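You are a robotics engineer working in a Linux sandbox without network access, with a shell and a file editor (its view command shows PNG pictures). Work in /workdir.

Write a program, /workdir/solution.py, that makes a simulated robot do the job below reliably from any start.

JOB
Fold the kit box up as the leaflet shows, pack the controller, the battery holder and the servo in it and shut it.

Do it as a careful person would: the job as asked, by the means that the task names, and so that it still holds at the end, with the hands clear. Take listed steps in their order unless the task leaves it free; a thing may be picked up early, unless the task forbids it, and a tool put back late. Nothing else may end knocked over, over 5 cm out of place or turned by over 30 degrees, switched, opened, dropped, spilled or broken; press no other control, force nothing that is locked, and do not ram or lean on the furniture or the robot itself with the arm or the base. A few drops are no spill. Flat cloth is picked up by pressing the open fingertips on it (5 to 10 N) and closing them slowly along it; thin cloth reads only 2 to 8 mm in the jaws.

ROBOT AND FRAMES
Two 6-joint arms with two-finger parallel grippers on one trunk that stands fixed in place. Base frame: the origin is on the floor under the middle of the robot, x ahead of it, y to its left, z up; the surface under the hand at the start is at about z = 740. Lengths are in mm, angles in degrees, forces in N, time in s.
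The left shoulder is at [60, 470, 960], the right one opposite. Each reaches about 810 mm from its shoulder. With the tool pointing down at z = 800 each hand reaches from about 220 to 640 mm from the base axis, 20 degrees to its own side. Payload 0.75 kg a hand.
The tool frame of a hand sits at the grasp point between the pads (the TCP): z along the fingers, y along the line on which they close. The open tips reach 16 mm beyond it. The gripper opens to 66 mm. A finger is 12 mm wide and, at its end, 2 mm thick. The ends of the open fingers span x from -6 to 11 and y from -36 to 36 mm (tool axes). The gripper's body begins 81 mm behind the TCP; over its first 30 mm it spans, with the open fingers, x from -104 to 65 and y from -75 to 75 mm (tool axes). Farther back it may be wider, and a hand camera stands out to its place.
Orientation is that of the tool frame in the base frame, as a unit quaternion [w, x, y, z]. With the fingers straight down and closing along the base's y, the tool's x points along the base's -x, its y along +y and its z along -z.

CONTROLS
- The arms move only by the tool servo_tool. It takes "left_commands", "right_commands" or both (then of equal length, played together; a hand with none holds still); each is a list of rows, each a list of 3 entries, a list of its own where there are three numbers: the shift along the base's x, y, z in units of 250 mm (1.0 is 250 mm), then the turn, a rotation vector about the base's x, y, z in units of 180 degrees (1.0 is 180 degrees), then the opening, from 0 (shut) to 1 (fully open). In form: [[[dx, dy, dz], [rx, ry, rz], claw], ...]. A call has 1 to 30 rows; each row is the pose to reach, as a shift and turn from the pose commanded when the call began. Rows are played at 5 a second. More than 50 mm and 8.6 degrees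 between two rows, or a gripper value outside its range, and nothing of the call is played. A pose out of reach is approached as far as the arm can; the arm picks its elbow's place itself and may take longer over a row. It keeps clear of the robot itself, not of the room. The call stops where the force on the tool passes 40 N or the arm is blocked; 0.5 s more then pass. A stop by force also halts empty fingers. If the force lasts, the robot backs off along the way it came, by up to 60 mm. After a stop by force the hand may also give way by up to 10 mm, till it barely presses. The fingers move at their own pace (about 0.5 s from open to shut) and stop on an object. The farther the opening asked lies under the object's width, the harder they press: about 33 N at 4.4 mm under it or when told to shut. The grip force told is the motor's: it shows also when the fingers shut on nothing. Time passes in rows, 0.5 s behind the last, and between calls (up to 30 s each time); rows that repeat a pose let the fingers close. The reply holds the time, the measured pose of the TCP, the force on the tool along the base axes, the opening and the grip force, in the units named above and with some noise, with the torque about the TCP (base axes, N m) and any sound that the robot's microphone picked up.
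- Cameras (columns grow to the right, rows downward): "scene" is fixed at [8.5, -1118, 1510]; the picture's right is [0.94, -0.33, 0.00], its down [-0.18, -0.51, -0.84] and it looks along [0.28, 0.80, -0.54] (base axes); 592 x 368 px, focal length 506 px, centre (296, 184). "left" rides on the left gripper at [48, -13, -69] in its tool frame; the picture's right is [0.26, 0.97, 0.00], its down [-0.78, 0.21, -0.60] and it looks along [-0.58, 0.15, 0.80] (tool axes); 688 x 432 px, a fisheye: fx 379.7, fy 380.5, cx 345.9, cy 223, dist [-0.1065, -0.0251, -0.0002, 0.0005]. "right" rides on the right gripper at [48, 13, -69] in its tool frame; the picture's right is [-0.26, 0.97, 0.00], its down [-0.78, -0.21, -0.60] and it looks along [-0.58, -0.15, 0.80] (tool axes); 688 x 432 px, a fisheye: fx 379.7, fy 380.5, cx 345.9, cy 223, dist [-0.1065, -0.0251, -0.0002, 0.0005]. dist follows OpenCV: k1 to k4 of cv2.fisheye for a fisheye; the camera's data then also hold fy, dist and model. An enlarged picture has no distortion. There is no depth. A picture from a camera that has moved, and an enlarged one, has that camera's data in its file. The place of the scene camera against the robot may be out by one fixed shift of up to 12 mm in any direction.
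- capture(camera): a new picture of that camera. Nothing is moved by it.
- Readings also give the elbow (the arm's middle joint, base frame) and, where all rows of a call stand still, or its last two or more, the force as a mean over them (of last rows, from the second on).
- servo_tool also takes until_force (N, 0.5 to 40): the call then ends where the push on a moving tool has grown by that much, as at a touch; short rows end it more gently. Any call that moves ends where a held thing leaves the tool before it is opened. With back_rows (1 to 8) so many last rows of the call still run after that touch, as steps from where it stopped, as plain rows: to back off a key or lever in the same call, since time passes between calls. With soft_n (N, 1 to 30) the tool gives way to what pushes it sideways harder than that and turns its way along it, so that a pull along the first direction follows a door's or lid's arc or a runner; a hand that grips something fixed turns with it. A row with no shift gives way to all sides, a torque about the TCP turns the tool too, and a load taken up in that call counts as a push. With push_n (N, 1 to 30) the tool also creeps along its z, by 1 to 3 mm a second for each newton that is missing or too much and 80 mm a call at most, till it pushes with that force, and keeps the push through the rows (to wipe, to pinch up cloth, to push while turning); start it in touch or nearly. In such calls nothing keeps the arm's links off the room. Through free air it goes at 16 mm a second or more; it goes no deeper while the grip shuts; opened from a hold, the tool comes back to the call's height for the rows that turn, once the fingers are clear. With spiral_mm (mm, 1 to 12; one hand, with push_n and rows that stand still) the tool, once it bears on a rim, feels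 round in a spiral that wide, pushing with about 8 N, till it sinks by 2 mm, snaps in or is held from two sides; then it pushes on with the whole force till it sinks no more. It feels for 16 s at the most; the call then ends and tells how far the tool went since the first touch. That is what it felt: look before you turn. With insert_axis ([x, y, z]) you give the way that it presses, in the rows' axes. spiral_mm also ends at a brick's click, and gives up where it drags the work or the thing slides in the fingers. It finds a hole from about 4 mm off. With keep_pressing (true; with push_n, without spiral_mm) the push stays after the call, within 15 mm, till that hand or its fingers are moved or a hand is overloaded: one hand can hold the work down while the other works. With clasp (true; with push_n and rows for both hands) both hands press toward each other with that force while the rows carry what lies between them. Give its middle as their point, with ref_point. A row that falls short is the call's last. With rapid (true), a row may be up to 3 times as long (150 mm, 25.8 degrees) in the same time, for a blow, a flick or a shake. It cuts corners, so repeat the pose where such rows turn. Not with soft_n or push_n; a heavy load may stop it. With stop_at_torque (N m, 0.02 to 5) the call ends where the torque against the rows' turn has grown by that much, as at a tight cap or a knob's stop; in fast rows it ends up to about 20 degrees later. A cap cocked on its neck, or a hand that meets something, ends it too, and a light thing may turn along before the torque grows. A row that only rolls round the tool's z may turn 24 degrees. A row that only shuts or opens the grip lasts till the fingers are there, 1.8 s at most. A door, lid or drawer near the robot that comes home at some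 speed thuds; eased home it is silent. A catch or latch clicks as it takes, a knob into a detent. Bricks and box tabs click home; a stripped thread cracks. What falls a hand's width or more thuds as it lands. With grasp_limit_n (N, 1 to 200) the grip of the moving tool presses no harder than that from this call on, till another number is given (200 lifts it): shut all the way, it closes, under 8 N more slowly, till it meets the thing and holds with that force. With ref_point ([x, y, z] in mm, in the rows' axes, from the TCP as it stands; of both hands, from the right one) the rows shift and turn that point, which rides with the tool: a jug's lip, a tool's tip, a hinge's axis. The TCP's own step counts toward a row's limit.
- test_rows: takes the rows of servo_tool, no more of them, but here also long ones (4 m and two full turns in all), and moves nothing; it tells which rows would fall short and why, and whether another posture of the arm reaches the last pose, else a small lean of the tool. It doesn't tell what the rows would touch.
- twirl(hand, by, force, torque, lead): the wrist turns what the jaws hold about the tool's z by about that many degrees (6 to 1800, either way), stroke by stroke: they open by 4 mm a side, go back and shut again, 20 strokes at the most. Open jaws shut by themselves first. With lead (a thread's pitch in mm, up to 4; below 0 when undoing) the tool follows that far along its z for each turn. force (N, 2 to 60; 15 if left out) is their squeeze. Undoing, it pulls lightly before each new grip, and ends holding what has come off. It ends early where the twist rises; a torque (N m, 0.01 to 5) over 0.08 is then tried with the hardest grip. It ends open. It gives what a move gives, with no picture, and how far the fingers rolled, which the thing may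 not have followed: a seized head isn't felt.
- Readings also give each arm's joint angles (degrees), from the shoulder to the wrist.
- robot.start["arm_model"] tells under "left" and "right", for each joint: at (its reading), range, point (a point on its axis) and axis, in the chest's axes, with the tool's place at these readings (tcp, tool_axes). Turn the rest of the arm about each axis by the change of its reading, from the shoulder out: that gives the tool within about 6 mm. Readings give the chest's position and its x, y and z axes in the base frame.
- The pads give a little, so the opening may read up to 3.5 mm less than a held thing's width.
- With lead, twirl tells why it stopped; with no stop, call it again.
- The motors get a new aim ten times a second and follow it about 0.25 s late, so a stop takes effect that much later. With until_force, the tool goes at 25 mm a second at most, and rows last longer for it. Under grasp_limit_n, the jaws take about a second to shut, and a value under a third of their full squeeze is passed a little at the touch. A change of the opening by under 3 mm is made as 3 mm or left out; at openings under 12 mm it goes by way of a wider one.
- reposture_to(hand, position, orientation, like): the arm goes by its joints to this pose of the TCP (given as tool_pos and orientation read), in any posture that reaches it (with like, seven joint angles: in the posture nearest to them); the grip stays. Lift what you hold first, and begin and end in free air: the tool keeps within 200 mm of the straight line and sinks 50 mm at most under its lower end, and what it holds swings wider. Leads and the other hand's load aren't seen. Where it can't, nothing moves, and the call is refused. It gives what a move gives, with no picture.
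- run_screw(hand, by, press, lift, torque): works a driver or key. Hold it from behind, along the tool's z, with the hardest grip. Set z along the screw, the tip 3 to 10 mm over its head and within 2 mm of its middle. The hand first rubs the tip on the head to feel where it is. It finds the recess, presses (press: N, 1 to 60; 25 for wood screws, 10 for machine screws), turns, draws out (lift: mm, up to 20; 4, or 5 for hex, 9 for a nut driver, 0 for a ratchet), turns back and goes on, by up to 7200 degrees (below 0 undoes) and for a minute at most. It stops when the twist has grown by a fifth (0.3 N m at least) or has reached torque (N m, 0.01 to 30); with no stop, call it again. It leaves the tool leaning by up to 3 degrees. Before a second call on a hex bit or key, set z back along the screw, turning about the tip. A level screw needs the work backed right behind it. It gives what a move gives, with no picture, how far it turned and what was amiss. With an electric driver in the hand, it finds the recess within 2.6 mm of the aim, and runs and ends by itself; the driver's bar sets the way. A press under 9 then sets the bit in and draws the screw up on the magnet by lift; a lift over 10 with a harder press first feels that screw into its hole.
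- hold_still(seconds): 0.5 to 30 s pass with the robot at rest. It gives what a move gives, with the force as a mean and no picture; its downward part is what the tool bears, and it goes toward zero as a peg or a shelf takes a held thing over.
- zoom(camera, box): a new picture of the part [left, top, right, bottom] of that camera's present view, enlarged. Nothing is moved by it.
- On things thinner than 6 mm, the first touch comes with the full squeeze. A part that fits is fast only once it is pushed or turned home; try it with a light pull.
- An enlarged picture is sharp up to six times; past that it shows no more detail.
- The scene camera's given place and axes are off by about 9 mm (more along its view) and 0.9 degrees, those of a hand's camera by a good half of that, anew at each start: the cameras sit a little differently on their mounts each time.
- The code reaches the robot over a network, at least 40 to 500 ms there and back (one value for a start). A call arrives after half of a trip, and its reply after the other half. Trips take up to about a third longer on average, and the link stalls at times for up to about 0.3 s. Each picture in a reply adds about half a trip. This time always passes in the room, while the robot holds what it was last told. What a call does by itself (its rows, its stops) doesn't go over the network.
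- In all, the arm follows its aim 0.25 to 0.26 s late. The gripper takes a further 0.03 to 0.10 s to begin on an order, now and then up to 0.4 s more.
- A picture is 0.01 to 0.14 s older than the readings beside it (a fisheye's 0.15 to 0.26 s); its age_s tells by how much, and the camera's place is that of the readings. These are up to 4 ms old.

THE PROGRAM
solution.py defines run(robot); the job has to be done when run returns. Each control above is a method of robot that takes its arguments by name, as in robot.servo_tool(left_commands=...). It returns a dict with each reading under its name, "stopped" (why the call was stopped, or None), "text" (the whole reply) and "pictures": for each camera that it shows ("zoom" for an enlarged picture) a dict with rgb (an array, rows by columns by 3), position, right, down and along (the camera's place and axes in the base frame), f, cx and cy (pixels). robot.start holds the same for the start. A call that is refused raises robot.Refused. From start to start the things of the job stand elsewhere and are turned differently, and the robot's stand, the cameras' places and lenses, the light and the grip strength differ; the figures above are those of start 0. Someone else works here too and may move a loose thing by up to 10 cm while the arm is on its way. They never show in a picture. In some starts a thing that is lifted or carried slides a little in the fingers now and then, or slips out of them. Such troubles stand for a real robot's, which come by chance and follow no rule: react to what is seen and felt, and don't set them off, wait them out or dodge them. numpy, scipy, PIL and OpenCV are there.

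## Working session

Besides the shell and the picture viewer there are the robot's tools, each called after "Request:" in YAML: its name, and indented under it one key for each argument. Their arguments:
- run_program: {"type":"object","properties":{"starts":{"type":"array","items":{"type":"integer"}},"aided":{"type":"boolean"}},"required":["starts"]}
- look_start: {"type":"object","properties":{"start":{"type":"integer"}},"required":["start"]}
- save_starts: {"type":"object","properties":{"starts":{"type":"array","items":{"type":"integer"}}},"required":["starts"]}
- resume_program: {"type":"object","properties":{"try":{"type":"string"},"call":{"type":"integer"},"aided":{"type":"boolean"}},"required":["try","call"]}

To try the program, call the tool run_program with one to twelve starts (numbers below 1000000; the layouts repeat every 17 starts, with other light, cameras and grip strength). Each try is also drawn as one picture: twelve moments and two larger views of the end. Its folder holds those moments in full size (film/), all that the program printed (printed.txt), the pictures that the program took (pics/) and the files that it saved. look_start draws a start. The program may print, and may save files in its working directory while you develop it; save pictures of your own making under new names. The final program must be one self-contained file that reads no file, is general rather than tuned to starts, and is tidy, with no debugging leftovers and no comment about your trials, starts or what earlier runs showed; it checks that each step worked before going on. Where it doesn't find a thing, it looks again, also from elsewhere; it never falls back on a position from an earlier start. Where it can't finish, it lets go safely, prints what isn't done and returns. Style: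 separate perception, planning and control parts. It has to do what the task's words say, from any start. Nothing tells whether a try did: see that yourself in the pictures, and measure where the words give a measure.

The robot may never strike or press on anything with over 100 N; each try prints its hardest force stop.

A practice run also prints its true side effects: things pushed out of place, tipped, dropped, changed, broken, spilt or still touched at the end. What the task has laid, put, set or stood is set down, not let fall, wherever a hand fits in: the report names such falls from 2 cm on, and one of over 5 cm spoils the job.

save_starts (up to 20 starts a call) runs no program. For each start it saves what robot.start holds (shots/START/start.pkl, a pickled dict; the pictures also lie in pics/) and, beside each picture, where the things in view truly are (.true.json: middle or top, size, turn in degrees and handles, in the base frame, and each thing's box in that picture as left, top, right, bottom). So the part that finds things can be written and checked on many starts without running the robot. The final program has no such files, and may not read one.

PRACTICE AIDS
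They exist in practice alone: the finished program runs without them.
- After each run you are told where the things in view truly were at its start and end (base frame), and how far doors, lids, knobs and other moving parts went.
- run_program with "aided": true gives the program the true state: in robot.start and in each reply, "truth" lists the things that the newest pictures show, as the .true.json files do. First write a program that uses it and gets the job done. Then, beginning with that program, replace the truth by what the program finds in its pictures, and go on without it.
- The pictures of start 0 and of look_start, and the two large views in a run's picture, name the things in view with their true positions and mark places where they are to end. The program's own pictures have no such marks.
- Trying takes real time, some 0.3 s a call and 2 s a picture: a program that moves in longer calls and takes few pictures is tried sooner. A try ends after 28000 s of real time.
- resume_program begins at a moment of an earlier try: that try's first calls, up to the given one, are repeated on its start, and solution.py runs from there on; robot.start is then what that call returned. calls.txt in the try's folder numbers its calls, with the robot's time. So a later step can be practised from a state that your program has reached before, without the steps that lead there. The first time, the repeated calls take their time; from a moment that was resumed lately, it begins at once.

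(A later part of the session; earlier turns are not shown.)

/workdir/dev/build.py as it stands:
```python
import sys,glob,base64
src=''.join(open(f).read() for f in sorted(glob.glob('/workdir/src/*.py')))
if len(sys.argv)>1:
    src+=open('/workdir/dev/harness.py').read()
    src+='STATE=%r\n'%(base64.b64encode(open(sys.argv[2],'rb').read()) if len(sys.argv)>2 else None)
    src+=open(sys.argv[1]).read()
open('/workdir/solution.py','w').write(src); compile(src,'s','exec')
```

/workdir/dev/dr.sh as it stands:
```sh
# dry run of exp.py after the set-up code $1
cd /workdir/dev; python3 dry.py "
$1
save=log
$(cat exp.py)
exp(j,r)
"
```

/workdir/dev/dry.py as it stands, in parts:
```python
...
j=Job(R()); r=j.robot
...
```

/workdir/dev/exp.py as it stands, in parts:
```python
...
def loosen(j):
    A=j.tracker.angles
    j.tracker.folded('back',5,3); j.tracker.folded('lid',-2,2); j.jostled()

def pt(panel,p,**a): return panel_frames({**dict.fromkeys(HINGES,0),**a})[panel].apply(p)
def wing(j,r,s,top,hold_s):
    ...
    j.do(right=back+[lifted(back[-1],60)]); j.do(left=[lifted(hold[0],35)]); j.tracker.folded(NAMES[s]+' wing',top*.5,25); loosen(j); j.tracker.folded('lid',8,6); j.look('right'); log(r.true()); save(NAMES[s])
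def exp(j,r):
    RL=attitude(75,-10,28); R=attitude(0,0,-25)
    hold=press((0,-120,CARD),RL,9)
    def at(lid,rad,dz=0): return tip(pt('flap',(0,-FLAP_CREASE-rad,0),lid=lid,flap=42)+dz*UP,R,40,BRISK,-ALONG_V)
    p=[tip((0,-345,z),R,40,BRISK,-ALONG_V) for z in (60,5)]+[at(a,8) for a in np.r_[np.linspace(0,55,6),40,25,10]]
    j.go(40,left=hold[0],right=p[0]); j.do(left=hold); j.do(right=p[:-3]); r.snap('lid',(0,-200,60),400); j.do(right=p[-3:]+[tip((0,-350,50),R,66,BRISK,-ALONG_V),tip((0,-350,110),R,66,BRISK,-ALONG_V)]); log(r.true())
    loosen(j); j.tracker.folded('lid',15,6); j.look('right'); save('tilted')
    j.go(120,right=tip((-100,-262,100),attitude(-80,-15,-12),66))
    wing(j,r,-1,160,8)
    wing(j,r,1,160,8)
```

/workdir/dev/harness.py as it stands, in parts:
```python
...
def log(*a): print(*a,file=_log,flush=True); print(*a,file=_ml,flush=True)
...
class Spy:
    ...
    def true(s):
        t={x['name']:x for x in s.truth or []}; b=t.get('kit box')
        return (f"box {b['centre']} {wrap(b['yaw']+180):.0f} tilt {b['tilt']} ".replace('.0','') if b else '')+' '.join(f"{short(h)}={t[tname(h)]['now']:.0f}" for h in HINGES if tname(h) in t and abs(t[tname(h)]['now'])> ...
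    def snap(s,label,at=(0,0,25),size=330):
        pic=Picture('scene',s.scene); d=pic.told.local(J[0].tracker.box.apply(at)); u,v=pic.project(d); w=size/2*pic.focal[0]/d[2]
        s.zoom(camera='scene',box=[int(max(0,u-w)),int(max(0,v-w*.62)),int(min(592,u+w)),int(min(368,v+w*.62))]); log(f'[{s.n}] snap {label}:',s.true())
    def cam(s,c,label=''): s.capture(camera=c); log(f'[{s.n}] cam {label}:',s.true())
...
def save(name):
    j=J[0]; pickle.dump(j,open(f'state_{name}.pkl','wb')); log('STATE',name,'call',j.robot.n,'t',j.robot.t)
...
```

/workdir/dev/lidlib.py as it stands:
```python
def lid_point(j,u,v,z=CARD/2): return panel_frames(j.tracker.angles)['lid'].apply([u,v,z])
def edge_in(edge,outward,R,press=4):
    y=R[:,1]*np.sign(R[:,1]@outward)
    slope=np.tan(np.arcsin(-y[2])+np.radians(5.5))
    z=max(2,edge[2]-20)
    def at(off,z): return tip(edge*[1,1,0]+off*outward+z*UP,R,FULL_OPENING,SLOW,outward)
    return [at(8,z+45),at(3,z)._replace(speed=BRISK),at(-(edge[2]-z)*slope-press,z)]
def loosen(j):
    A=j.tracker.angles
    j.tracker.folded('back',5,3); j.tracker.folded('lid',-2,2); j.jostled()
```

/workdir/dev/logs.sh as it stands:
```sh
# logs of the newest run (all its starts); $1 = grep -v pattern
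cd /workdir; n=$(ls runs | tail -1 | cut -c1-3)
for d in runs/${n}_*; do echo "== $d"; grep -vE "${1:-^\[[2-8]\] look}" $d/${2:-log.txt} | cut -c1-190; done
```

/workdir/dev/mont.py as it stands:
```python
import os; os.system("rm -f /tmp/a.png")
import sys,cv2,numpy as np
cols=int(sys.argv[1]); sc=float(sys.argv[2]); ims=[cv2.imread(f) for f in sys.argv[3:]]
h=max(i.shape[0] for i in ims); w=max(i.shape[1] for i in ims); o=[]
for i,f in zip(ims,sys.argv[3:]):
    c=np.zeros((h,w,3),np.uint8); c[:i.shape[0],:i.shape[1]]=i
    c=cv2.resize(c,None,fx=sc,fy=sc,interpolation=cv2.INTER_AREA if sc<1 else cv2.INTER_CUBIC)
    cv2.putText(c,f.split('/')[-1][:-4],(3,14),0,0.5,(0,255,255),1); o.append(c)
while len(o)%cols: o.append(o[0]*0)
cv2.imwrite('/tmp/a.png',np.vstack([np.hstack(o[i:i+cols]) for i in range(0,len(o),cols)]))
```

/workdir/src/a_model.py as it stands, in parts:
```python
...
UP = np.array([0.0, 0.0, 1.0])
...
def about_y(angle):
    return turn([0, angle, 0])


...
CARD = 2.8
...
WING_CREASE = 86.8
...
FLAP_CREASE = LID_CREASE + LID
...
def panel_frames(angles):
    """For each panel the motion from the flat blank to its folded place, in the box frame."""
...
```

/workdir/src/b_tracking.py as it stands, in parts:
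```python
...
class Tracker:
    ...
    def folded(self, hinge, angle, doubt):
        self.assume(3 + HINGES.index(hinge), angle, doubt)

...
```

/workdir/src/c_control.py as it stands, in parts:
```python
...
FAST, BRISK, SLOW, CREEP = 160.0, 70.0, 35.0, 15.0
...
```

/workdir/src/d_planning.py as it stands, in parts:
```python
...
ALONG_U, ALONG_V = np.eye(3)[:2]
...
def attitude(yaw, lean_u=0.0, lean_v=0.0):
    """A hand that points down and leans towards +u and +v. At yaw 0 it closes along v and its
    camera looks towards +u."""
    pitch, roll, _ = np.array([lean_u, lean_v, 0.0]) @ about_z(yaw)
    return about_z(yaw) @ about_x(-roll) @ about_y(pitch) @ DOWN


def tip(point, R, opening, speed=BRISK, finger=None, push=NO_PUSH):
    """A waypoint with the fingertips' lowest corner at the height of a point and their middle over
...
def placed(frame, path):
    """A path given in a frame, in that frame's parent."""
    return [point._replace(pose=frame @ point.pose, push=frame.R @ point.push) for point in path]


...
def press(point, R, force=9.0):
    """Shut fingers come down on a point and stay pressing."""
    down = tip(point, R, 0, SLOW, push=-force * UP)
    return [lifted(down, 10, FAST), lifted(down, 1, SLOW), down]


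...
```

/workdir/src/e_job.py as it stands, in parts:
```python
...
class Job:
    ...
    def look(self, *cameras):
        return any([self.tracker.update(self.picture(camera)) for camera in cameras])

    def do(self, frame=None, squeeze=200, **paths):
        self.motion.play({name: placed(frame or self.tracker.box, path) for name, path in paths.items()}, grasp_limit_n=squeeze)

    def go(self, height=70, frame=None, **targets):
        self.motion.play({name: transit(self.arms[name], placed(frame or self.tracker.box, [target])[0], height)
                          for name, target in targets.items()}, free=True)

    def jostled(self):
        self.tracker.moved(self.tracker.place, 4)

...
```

Request:
resume_program:
  try: "046_start14"
  call: 137
  aided: true

```text
start 14: the program ran to its end; ended at 347 s after 22 calls; force stops 1, the hardest at 40 N; side effects: kit box lid is still touched; picture: runs/047_start14/film.png
truly, at the start (base frame, mm): kit box middle [388.0, -5.0, 741.0], turned 162.0 degrees; controller middle [630.0, 164.0, 750.0], turned 20.0 degrees; kit box inside top [388.0, -7.0, 743.0], turned 162.0 degrees; battery holder middle [434.0, 233.0, 750.0], turned -120.0 degrees; servo middle [321.0, 323.0, 750.0], turned 115.0 degrees; kit box back wall middle [354.0, -112.0, 741.0], turned to -0.0 degrees (shut 90.0, open 0.0); kit box right side middle [277.0, 31.0, 741.0], turned to 0.0 degrees (shut 90.0, open 0.0); kit box right back ear middle [243.0, -76.0, 741.0], turned to 0.0 degrees (shut 90.0, open 0.0); kit box front wall middle [422.0, 102.0, 741.0], turned to -0.0 degrees (shut 90.0, open 0.0); kit box left side middle [500.0, -41.0, 741.0], turned to 0.0 degrees (shut 90.0, open 0.0); kit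 box left back ear middle [466.0, -147.0, 741.0], turned to 0.0 degrees (shut 90.0, open 0.0); kit box right front ear middle [311.0, 138.0, 741.0], turned to -0.0 degrees (shut 90.0, open 0.0); kit box wall top middle [431.0, 130.0, 741.0], turned to -0.0 degrees (shut 90.0, open 0.0); kit box lid middle [321.0, -214.0, 741.0], turned to 0.0 degrees (shut 90.0, open 0.0); kit box inner wall middle [440.0, 157.0, 741.0], turned to -0.0 degrees (shut 90.0, open 0.0); kit box left front ear middle [534.0, 67.0, 741.0], turned to -0.0 degrees (shut 90.0, open 0.0)
truly, at the end (base frame, mm): kit box middle [409.0, 172.0, 741.0], turned 175.0 degrees; controller middle [415.0, 130.0, 753.0], turned -4.0 degrees; kit box inside top [409.0, 170.0, 743.0], turned 175.0 degrees; battery holder middle [375.0, 213.0, 753.0], turned 176.0 degrees; servo middle [446.0, 204.0, 753.0], turned 85.0 degrees; kit box lid middle [389.0, -46.0, 743.0], turned to 0.8 degrees (shut 90.0, open 0.0); kit box left lid wing middle [495.0, -59.0, 743.0], turned to 1.1 degrees (shut 90.0, open 0.0); kit box back wall middle [399.0, 60.0, 741.0], turned to -0.0 degrees (shut 90.0, open 0.0); kit box right lid wing middle [305.0, -42.0, 762.0], turned to 98.7 degrees (shut 90.0, open 0.0); kit box lid flap middle [381.0, -142.0, 759.0], turned to 45.1 degrees (shut 90.0, open 0.0); kit box left back ear middle [465.0, 84.0, 767.0], turned to 90.3 degrees (shut 90.0, open 0.0); kit box right back ear middle [339.0, 95.0, 767.0], turned to 89.5 degrees (shut 90.0, open 0.0); kit box left side middle [501.0, 164.0, 767.0], turned to 89.8 degrees (shut 90.0, open 0.0); kit box right side middle [318.0, 181.0, 767.0], turned to 90.2 degrees (shut 90.0, open 0.0); leaflet middle [700.0, -183.0, 873.0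], turned -81.0 degrees; kit box inner wall middle [417.0, 252.0, 767.0], turned to 88.9 degrees (shut 90.0, open 0.0)
truly, parts that move: kit box back wall turns from 90 (shut) to 0 (open) degrees: -0 at the start, -0.1 to 8.8 on the way, -0 at the end; kit box right side turns from 90 (shut) to 0 (open) degrees: 0 at the start, 0 to 90.2 on the way, 90.2 at the end; kit box right back ear turns from 90 (shut) to 0 (open) degrees: 0 at the start, 0 to 89.6 on the way, 89.5 at the end; kit box front wall turns from 90 (shut) to 0 (open) degrees: -0 at the start, -0 to 89.4 on the way, 89.4 at the end; kit box left side turns from 90 (shut) to 0 (open) degrees: 0 at the start, 0 to 89.9 on the way, 89.8 at the end; kit box left back ear turns from 90 (shut) to 0 (open) degrees: 0 at the start, 0 to 90.4 on the way, 90.3 at the end; kit box right front ear turns from 90 (shut) to 0 (open) degrees: -0 at the start, -0 to 89.6 on the way, 89.6 at the end; kit box wall top turns from 90 (shut) to 0 (open) degrees: -0 at the start, -0 to 90.4 on the way, 90.3 at the end
```

```bash
cd /workdir && sh dev/logs.sh 'cam' moves.txt; cd dev; python3 mont.py 3 0.7 $(ls ../runs/047_start14/c*.jpg)
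```

```text
== runs/047_start14
  138 t303 l~ [   3 -124   21] e [ 3.  -3.6  6. ] F [ 3 -3  5] w0.0 23N
  138 t303 r~ [   2 -325   69] e [ 1.7  2.3 -0.6] F [10  9 -4] w40.0 0N
  139 t305 l  [   0 -121    5] e [ 0.1 -1.  -0.8] F [ 6 -3 14] w0.0 23N
  140 t310 r  [   0 -216  152] e [ 0.3 -2.4 -0.5] F [-13 -17  -2] w40.2 1N
[141] snap lid: box [411, 171, 741] -5 tilt 0 top=90 inner=89 lid=53 flap=52 fs=90 fbe=90 ns=90 nbe=90
  142 t314 r  [  -1 -321  124] e [-1.4 -0.9 -0.9] F [ -3  -2 -10] w65.8 0N
box [411, 171, 741] -5 tilt 0 top=90 inner=89 lid=20 flap=46 fs=90 fbe=90 ns=90 nbe=90
[143] look r ok 96 0.79 [404.7 173.4  -4.3] T411,171,-5 back=1/-0 lid=18/20
STATE tilted call 143 t 314.5
  144 t318 r~ [-101 -264  111] e [-1.3 -1.5  0.1] F [3 4 7] w65.8 0N
  145 t321 l~ [  -3 -191   34] e [-2.5  2.  -1.5] F [-7  7  5] w0.0 23N
  145 t321 r~ [-107 -249   80] e [-0.9  0.4  0.5] F [ -4 -12   3] w65.8 0N
[146] look r ok 52 0.71 [404.6 174.   -4.4] T411,171,-5 
  147 t323 r  [ -89 -251   36] e [-2.9 -1.8 -0.7] F [ -7 -14   5] w65.8 1N
box [412, 172, 741] -5 tilt 0 top=90 inner=89 back=2 lid=17 flap=46 fs=90 fbe=90 ns=90 nbe=90
  148 t325 l  [   0 -199    4] e [-0.   0.9 -1.1] F [ 8 -8 18] w0.0 22N
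  148 t325 r  [ -77 -259   32] e [-3.2 -2.3 -6.2] F [ -5  -2 -16] w66.0 1N
[149] snap pressed: box [412, 171, 741] -4 tilt 0 top=90 inner=89 flap=45 fs=90 fbe=90 ns=90 nbe=90 nw=47
  150 t327 r  [ -25 -257   21] e [-1.3 -0.1 -3.2] F [-7 -8  9] w65.3 0N
[152] snap wing: box [412, 171, 742] -4 tilt 0 top=90 inner=89 flap=45 fs=90 fbe=90 ns=90 nbe=90 nw=166
  153 t338 r  [ -62 -257  104] e [-0.1 -0.1 -2.4] F [ -1  -3 -10] w65.8 0N
  154 t340 l  [  -1 -198   48] e [-1.4  2.  -2.5] F [-2  4 -8] w0.0 23N
[155] look r ok 87 0.83 [405.1 174.8  -3.1] T411,171,-4 back=3/2 lid=3/4 nw=100/99
box [411, 171, 741] -4 tilt 0 top=90 inner=89 back=2 lid=4 flap=45 fs=90 fbe=90 ns=90 nbe=90 nw=99
STATE near call 155 t 339.9
  156 t343 l~ [   1 -198   26] e [0.6 0.7 2.5] F [ 3 -3  5] w0.0 23N
  156 t343 r~ [ 102 -271   52] e [-3.2 -4.  -2.9] F [-20 -12   5] w65.8 0N
[157] look r ok 64 0.89 [406.1 174.9  -3.1] T411,171,-4 lid=2/4
  158 t346 r  [  92 -268   10] e [ 3.6 -0.9 -0.3] F [23 11 -8] w65.8 0N
box [410, 172, 741] -5 tilt 0 inner=89 lid=3 flap=45 fs=90 fbe=90 ns=90 nbe=90 nw=99
  !! 159 stopped in row 4 (left hand): the force on the tool passed its limit at 40 N (the readings are from after the  []
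  159 t347 l  [  -1 -197    6] e [0. 0. 0.] F [ 3 -3 -1] w0.0 0N
  159 t347 r  [  77 -265   36] e [0. 0. 0.] F [-19 -11   4] w65.8 0N
wing:1374 do:1151 _p:1334 play:900 carry_on:915 Stopped('stopped in row 4 (left hand): the force on the tool passed its limit at 40 N (the readings are from after the stop); the commanded po
```

View /tmp/a.png

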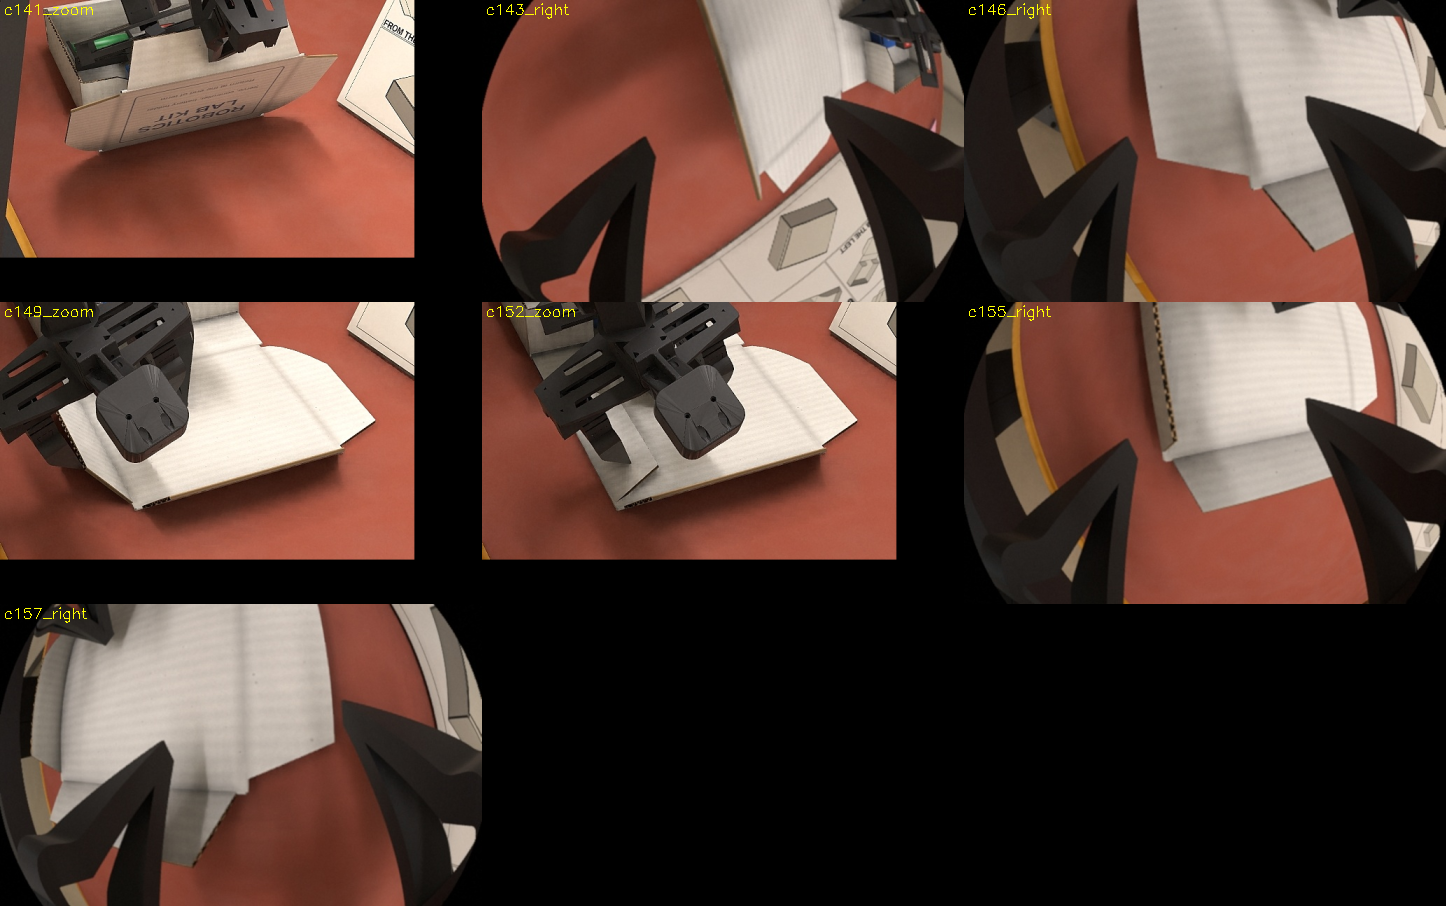

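```bash
cd /workdir
python3 - <<'E'
s=open('dev/exp.py').read()
s=s[:s.index('def exp')]
s+='''
def tilt(j,r):
    RL=attitude(75,-10,28); R=attitude(0,0,-25)
    hold=press((0,-120,CARD),RL,9)
    def at(lid,rad,dz=0): return tip(pt('flap',(0,-FLAP_CREASE-rad,0),lid=lid,flap=42)+dz*UP,R,40,BRISK,-ALONG_V)
    p=[tip((0,-345,z),R,40,BRISK,-ALONG_V) for z in (60,5)]+[at(a,8) for a in np.r_[np.linspace(0,55,6),40,25,10]]
    j.go(90,left=hold[0],right=p[0]); j.do(left=hold); j.do(right=p+[tip((0,-350,50),R,66,BRISK,-ALONG_V),tip((0,-350,110),R,66,BRISK,-ALONG_V)]); log(r.true())
    loosen(j); j.tracker.folded('lid',15,6); j.look('right'); save('tilted')
'''
open('dev/lidlib.py','w').write(s)
s+='''
def exp(j,r):
    tilt(j,r)
    j.go(120,right=tip((100,-262,100),attitude(-80,15,-30),66))
    wing(j,r,1,160,8)
'''
open('dev/exp.py','w').write(s)
E
python3 dev/build.py dev/exp.py runs/047_start14/state_near.pkl
```

```text
(no output)
```

Request:
resume_program:
  try: "047_start14"
  call: 155
  aided: true

```text
start 14: the program ran to its end; ended at 380 s after 17 calls; force stops 0; side effects: none; picture: runs/048_start14/film.png
truly, at the start (base frame, mm): kit box middle [388.0, -5.0, 741.0], turned 162.0 degrees; controller middle [630.0, 164.0, 750.0], turned 20.0 degrees; kit box inside top [388.0, -7.0, 743.0], turned 162.0 degrees; battery holder middle [434.0, 233.0, 750.0], turned -120.0 degrees; servo middle [321.0, 323.0, 750.0], turned 115.0 degrees; kit box back wall middle [354.0, -112.0, 741.0], turned to -0.0 degrees (shut 90.0, open 0.0); kit box right side middle [277.0, 31.0, 741.0], turned to 0.0 degrees (shut 90.0, open 0.0); kit box right back ear middle [243.0, -76.0, 741.0], turned to 0.0 degrees (shut 90.0, open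 0.0); kit box front wall middle [422.0, 102.0, 741.0], turned to -0.0 degrees (shut 90.0, open 0.0); kit box left side middle [500.0, -41.0, 741.0], turned to 0.0 degrees (shut 90.0, open 0.0); kit box left back ear middle [466.0, -147.0, 741.0], turned to 0.0 degrees (shut 90.0, open 0.0); kit box right front ear middle [311.0, 138.0, 741.0], turned to -0.0 degrees (shut 90.0, open 0.0); kit box wall top middle [431.0, 130.0, 741.0], turned to -0.0 degrees (shut 90.0, open 0.0); kit box lid middle [321.0, -214.0, 741.0], turned to 0.0 degrees (shut 90.0, open 0.0); kit box inner wall middle [440.0, 157.0, 741.0], turned to -0.0 degrees (shut 90.0, open 0.0); kit box left front ear middle [534.0, 67.0, 741.0], turned to -0.0 degrees (shut 90.0, open 0.0)
truly, at the end (base frame, mm): kit box middle [409.0, 171.0, 741.0], turned 174.0 degrees; controller middle [413.0, 129.0, 753.0], turned -5.0 degrees; kit box inside top [408.0, 169.0, 743.0], turned 174.0 degrees; battery holder middle [375.0, 213.0, 753.0], turned 175.0 degrees; servo middle [446.0, 202.0, 753.0], turned 84.0 degrees; kit box lid middle [385.0, -46.0, 752.0], turned to 4.4 degrees (shut 90.0, open 0.0); kit box back wall middle [396.0, 59.0, 742.0], turned to 1.9 degrees (shut 90.0, open 0.0); kit box right lid wing middle [301.0, -38.0, 772.0], turned to 98.7 degrees (shut 90.0, open 0.0); kit box left lid wing middle [491.0, -61.0, 753.0], turned to 1.3 degrees (shut 90.0, open 0.0); kit box lid flap middle [374.0, -141.0, 777.0], turned to 43.1 degrees (shut 90.0, open 0.0); kit box left back ear middle [462.0, 82.0, 767.0], turned to 90.3 degrees (shut 90.0, open 0.0); kit box right back ear middle [337.0, 95.0, 767.0], turned to 89.5 degrees (shut 90.0, open 0.0); kit box left side middle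 [500.0, 161.0, 767.0], turned to 89.8 degrees (shut 90.0, open 0.0); kit box right side middle [318.0, 181.0, 767.0], turned to 90.2 degrees (shut 90.0, open 0.0); leaflet middle [700.0, -183.0, 873.0], turned -81.0 degrees; kit box inner wall middle [417.0, 250.0, 767.0], turned to 88.9 degrees (shut 90.0, open 0.0)
truly, parts that move: kit box back wall turns from 90 (shut) to 0 (open) degrees: -0 at the start, -0.1 to 2.3 on the way, 1.9 at the end; kit box right side turns from 90 (shut) to 0 (open) degrees: 0 at the start, 0 to 90.2 on the way, 90.2 at the end; kit box right back ear turns from 90 (shut) to 0 (open) degrees: 0 at the start, 0 to 89.6 on the way, 89.5 at the end; kit box front wall turns from 90 (shut) to 0 (open) degrees: -0 at the start, -0 to -0 on the way, -0 at the end; kit box left side turns from 90 (shut) to 0 (open) degrees: 0 at the start, 0 to 89.9 on the way, 89.8 at the end; kit box left back ear turns from 90 (shut) to 0 (open) degrees: 0 at the start, 0 to 90.4 on the way, 90.3 at the end; kit box right front ear turns from 90 (shut) to 0 (open) degrees: -0 at the start, -0 to -0 on the way, -0 at the end; kit box wall top turns from 90 (shut) to 0 (open) degrees: -0 at the start, -0 to 90.3 on the way, 90.3 at the end
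```

```bash
cd /workdir && sh dev/logs.sh 'cam' moves.txt
```

```text
== runs/048_start14
  156 t343 l~ [   0 -119   16] e [0.4 0.9 1. ] F [-5  5  6] w0.0 23N
  156 t343 r~ [   0 -326   68] e [-0.4  0.6 -1.4] F [3 3 6] w39.7 0N
  157 t345 l  [  -1 -119    4] e [-0.6  1.1 -1.2] F [-2  6 21] w0.0 23N
  159 t354 r  [   2 -321  124] e [ 1.7 -1.3 -1.3] F [ -4  -1 -10] w66.0 0N
box [412, 171, 741] -4 tilt 0 top=90 inner=89 lid=18 flap=46 fs=90 fbe=90 ns=90 nbe=90 nw=99
[160] look r ok 93 0.80 [405.9 173.9  -3.1] T412,171,-4 back=2/-0 lid=16/18
STATE tilted call 160 t 354.2
  161 t357 r~ [  97 -265  104] e [-3.3 -3.  -4.8] F [-13  -8   2] w66.0 0N
  162 t360 l~ [  -1 -191   35] e [-1.3  2.5  0.4] F [-2  1  6] w0.0 22N
  162 t360 r~ [ 105 -261   74] e [ 0.   0.4 -0.2] F [5 3 5] w66.0 0N
[163] look r ok 60 0.75 [406.3 174.5  -3.1] T411,171,-4 
  164 t362 r  [  89 -262   31] e [ 1.4 -0.4 -0.4] F [22 12 -7] w66.0 0N
box [410, 171, 741] -5 tilt 0 inner=89 lid=12 flap=43 fs=90 fbe=90 ns=90 nbe=90 nw=99
  165 t364 l  [  -4 -197    4] e [-4.1  3.3 -1.6] F [-11  16  28] w0.0 22N
  165 t364 r  [  71 -266   36] e [-1.4  1.4  0.4] F [20 12 -8] w66.0 0N
[166] snap pressed: box [409, 171, 741] -6 tilt 0 inner=89 flap=43 fs=90 fbe=90 ns=90 nbe=90 nw=99
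  167 t366 r  [  16 -271   12] e [-6.8 -3.7 -9.9] F [7 4 8] w65.8 0N
[169] snap wing: box [409, 171, 741] -6 tilt 0 top=90 inner=89 flap=43 fs=90 fbe=90 ns=90 nbe=90 nw=99
  170 t378 r  [  61 -268  103] e [ 0.5  0.  -1.2] F [ -4  -2 -10] w66.0 0N
  171 t379 l  [  -3 -200   48] e [-2.9  0.3 -2.3] F [-3  3 -8] w0.0 23N
[172] look r ok 78 0.91 [404.4 174.4  -5.6] T409,171,-6 back=4/2 lid=3/4 fw=21?/1
box [409, 171, 741] -6 tilt 0 inner=89 back=2 lid=4 flap=43 fs=90 fbe=90 ns=90 nbe=90 nw=99
STATE far call 172 t 379.2
```

```bash
cd /workdir && cat >> dev/lidlib.py <<'E'
def start_wing(s,yaw,lean_v):
    def at(inside,height,lean,opening,speed=SLOW): return tip((s*(WING_CREASE-inside),-255,CARD+height),about_y(s*lean)@attitude(yaw,0,lean_v),opening,speed,-s*ALONG_U)
    return [at(14,55,16,66),at(14,-3,16,66,BRISK),at(20,-3,16,66),at(20,-3,16,60),at(20,-3,16,60),at(17,-1,-5,55,BRISK),at(10,0,-28,46,BRISK),at(10,0,-28,46),at(10,0,-28,46),at(14,2,-5,66,BRISK),at(14,60,0,66,BRISK)]
E
cat dev/lidlib.py > dev/exp.py; cat >> dev/exp.py <<'E'
def exp(j,r):
    s=1
    p=placed(panel_frames(j.tracker.angles)['lid'],start_wing(s,-90,-45))
    j.go(120,right=p[0]); j.look('right'); p=placed(panel_frames(j.tracker.angles)['lid'],start_wing(s,-90,-45))
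    j.do(right=p[:5]); r.cam('right'); j.do(right=p[5:-2]); r.cam('right'); r.snap('rolled',(60,-240,40)); j.do(right=p[-2:]); j.tracker.folded('far wing',20,10); j.tracker.folded('lid',15,5); j.jostled(); j.look('right'); save('started')
E
sh dev/dr.sh "at((405,173,-4),**TRAY,lid=17,flap=45,nw=99); j.go(left=tip((0,-120,3),attitude(75,-10,28),0),right=tip((0,-325,120),attitude(0,0,-25),66))"; python3 dev/build.py dev/exp.py runs/048_start14/state_tilted.pkl
```

```text
4s <module>:2 | l 455 q5=23 BOX near side 13 | r 542
6s exp:44 | r 558
9s exp:45 | r 554
12s exp:45 | r 525 q5=14 BOX flap 3
14s exp:45 | r 527 q5=19 BOX flap 3
```

```bash
cd /workdir && sed -i 's/-90,-45/-90,-41/g' dev/exp.py; python3 dev/build.py dev/exp.py runs/048_start14/state_tilted.pkl
```

```text
(no output)
```

Request:
resume_program:
  try: "048_start14"
  call: 160
  aided: true

```text
start 14: the program ran to its end; ended at 367 s after 9 calls; force stops 0; side effects: kit box back is still touched; picture: runs/049_start14/film.png
truly, at the start (base frame, mm): kit box middle [388.0, -5.0, 741.0], turned 162.0 degrees; controller middle [630.0, 164.0, 750.0], turned 20.0 degrees; kit box inside top [388.0, -7.0, 743.0], turned 162.0 degrees; battery holder middle [434.0, 233.0, 750.0], turned -120.0 degrees; servo middle [321.0, 323.0, 750.0], turned 115.0 degrees; kit box back wall middle [354.0, -112.0, 741.0], turned to -0.0 degrees (shut 90.0, open 0.0); kit box right side middle [277.0, 31.0, 741.0], turned to 0.0 degrees (shut 90.0, open 0.0); kit box right back ear middle [243.0, -76.0, 741.0], turned to 0.0 degrees (shut 90.0, open 0.0); kit box front wall middle [422.0, 102.0, 741.0], turned to -0.0 degrees (shut 90.0, open 0.0); kit box left side middle [500.0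, -41.0, 741.0], turned to 0.0 degrees (shut 90.0, open 0.0); kit box left back ear middle [466.0, -147.0, 741.0], turned to 0.0 degrees (shut 90.0, open 0.0); kit box right front ear middle [311.0, 138.0, 741.0], turned to -0.0 degrees (shut 90.0, open 0.0); kit box wall top middle [431.0, 130.0, 741.0], turned to -0.0 degrees (shut 90.0, open 0.0); kit box lid middle [321.0, -214.0, 741.0], turned to 0.0 degrees (shut 90.0, open 0.0); kit box inner wall middle [440.0, 157.0, 741.0], turned to -0.0 degrees (shut 90.0, open 0.0); kit box left front ear middle [534.0, 67.0, 741.0], turned to -0.0 degrees (shut 90.0, open 0.0)
truly, at the end (base frame, mm): kit box middle [412.0, 171.0, 741.0], turned 176.0 degrees; controller middle [419.0, 129.0, 753.0], turned -3.0 degrees; kit box inside top [412.0, 169.0, 743.0], turned 176.0 degrees; battery holder middle [376.0, 211.0, 753.0], turned 177.0 degrees; servo middle [448.0, 203.0, 753.0], turned 86.0 degrees; kit box back wall middle [404.0, 59.0, 741.0], turned to -0.0 degrees (shut 90.0, open 0.0); kit box right back ear middle [344.0, 92.0, 767.0], turned to 89.5 degrees (shut 90.0, open 0.0); kit box left back ear middle [469.0, 84.0, 767.0], turned to 90.3 degrees (shut 90.0, open 0.0); kit box left lid wing middle [504.0, -55.0, 765.0], turned to 0.3 degrees (shut 90.0, open 0.0); kit box lid middle [398.0, -45.0, 764.0], turned to 16.4 degrees (shut 90.0, open 0.0); kit box right lid wing middle [314.0, -37.0, 784.0], turned to 98.7 degrees (shut 90.0, open 0.0); kit box lid flap middle [392.0, -133.0, 806.0], turned to 45.4 degrees (shut 90.0, open 0.0); kit box right side middle [321.0, 177.0, 767.0], turned to 90.2 degrees (shut 90.0, open 0.0); kit box left side middle [503.0, 165.0, 767.0], turned to 89.8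 degrees (shut 90.0, open 0.0); kit box inner wall middle [417.0, 250.0, 767.0], turned to 88.9 degrees (shut 90.0, open 0.0); leaflet middle [700.0, -183.0, 873.0], turned -81.0 degrees
truly, parts that move: kit box back wall turns from 90 (shut) to 0 (open) degrees: -0 at the start, -0.1 to 1.9 on the way, -0 at the end; kit box right side turns from 90 (shut) to 0 (open) degrees: 0 at the start, 0 to 90.2 on the way, 90.2 at the end; kit box right back ear turns from 90 (shut) to 0 (open) degrees: 0 at the start, 0 to 89.5 on the way, 89.5 at the end; kit box front wall turns from 90 (shut) to 0 (open) degrees: -0 at the start, -0 to 89.4 on the way, 89.4 at the end; kit box left side turns from 90 (shut) to 0 (open) degrees: 0 at the start, 0 to 89.8 on the way, 89.8 at the end; kit box left back ear turns from 90 (shut) to 0 (open) degrees: 0 at the start, 0 to 90.3 on the way, 90.3 at the end; kit box right front ear turns from 90 (shut) to 0 (open) degrees: -0 at the start, -0 to -0 on the way, -0 at the end; kit box wall top turns from 90 (shut) to 0 (open) degrees: -0 at the start, -0 to 90.3 on the way, 90.3 at the end
```

```bash
cd /workdir && sh dev/logs.sh 'xx' moves.txt; cd dev; python3 mont.py 3 0.7 $(ls ../runs/049_start14/c*.jpg)
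```

```text
== runs/049_start14
  161 t357 r~ [ 104 -236   87] e [-0.6 -1.7 -0.1] F [6 5 6] w66.0 0N
[162] look r ok 95 0.85 [405.8 174.5  -2.8] T412,171,-4 
  163 t360 r  [  97 -252   29] e [ 1.8 -0.1 -2.4] F [25 14 -7] w60.1 0N
[164] cam : box [412, 171, 741] -4 tilt 0 top=90 inner=89 lid=15 flap=46 fs=90 fbe=90 ns=90 nbe=90 nw=99
  165 t363 r  [  97 -245   51] e [-0.  -0.2 -1.9] F [16 13 -7] w47.4 0N
[166] cam : box [412, 171, 741] -4 tilt 0 top=90 inner=89 lid=16 flap=45 fs=90 fbe=90 ns=90 nbe=90 nw=99
[167] snap rolled: box [412, 171, 741] -4 tilt 0 top=90 inner=89 lid=16 flap=45 fs=90 fbe=90 ns=90 nbe=90 nw=99
  168 t366 r  [ 106 -230  100] e [ 0.5 -0.6  0.3] F [-20 -17   0] w66.0 0N
[169] look r ok 120 0.95 [405.7 174.2  -2.8] T412,171,-4 lid=15/16 fw=3?/0
STATE started call 169 t 366.4
```

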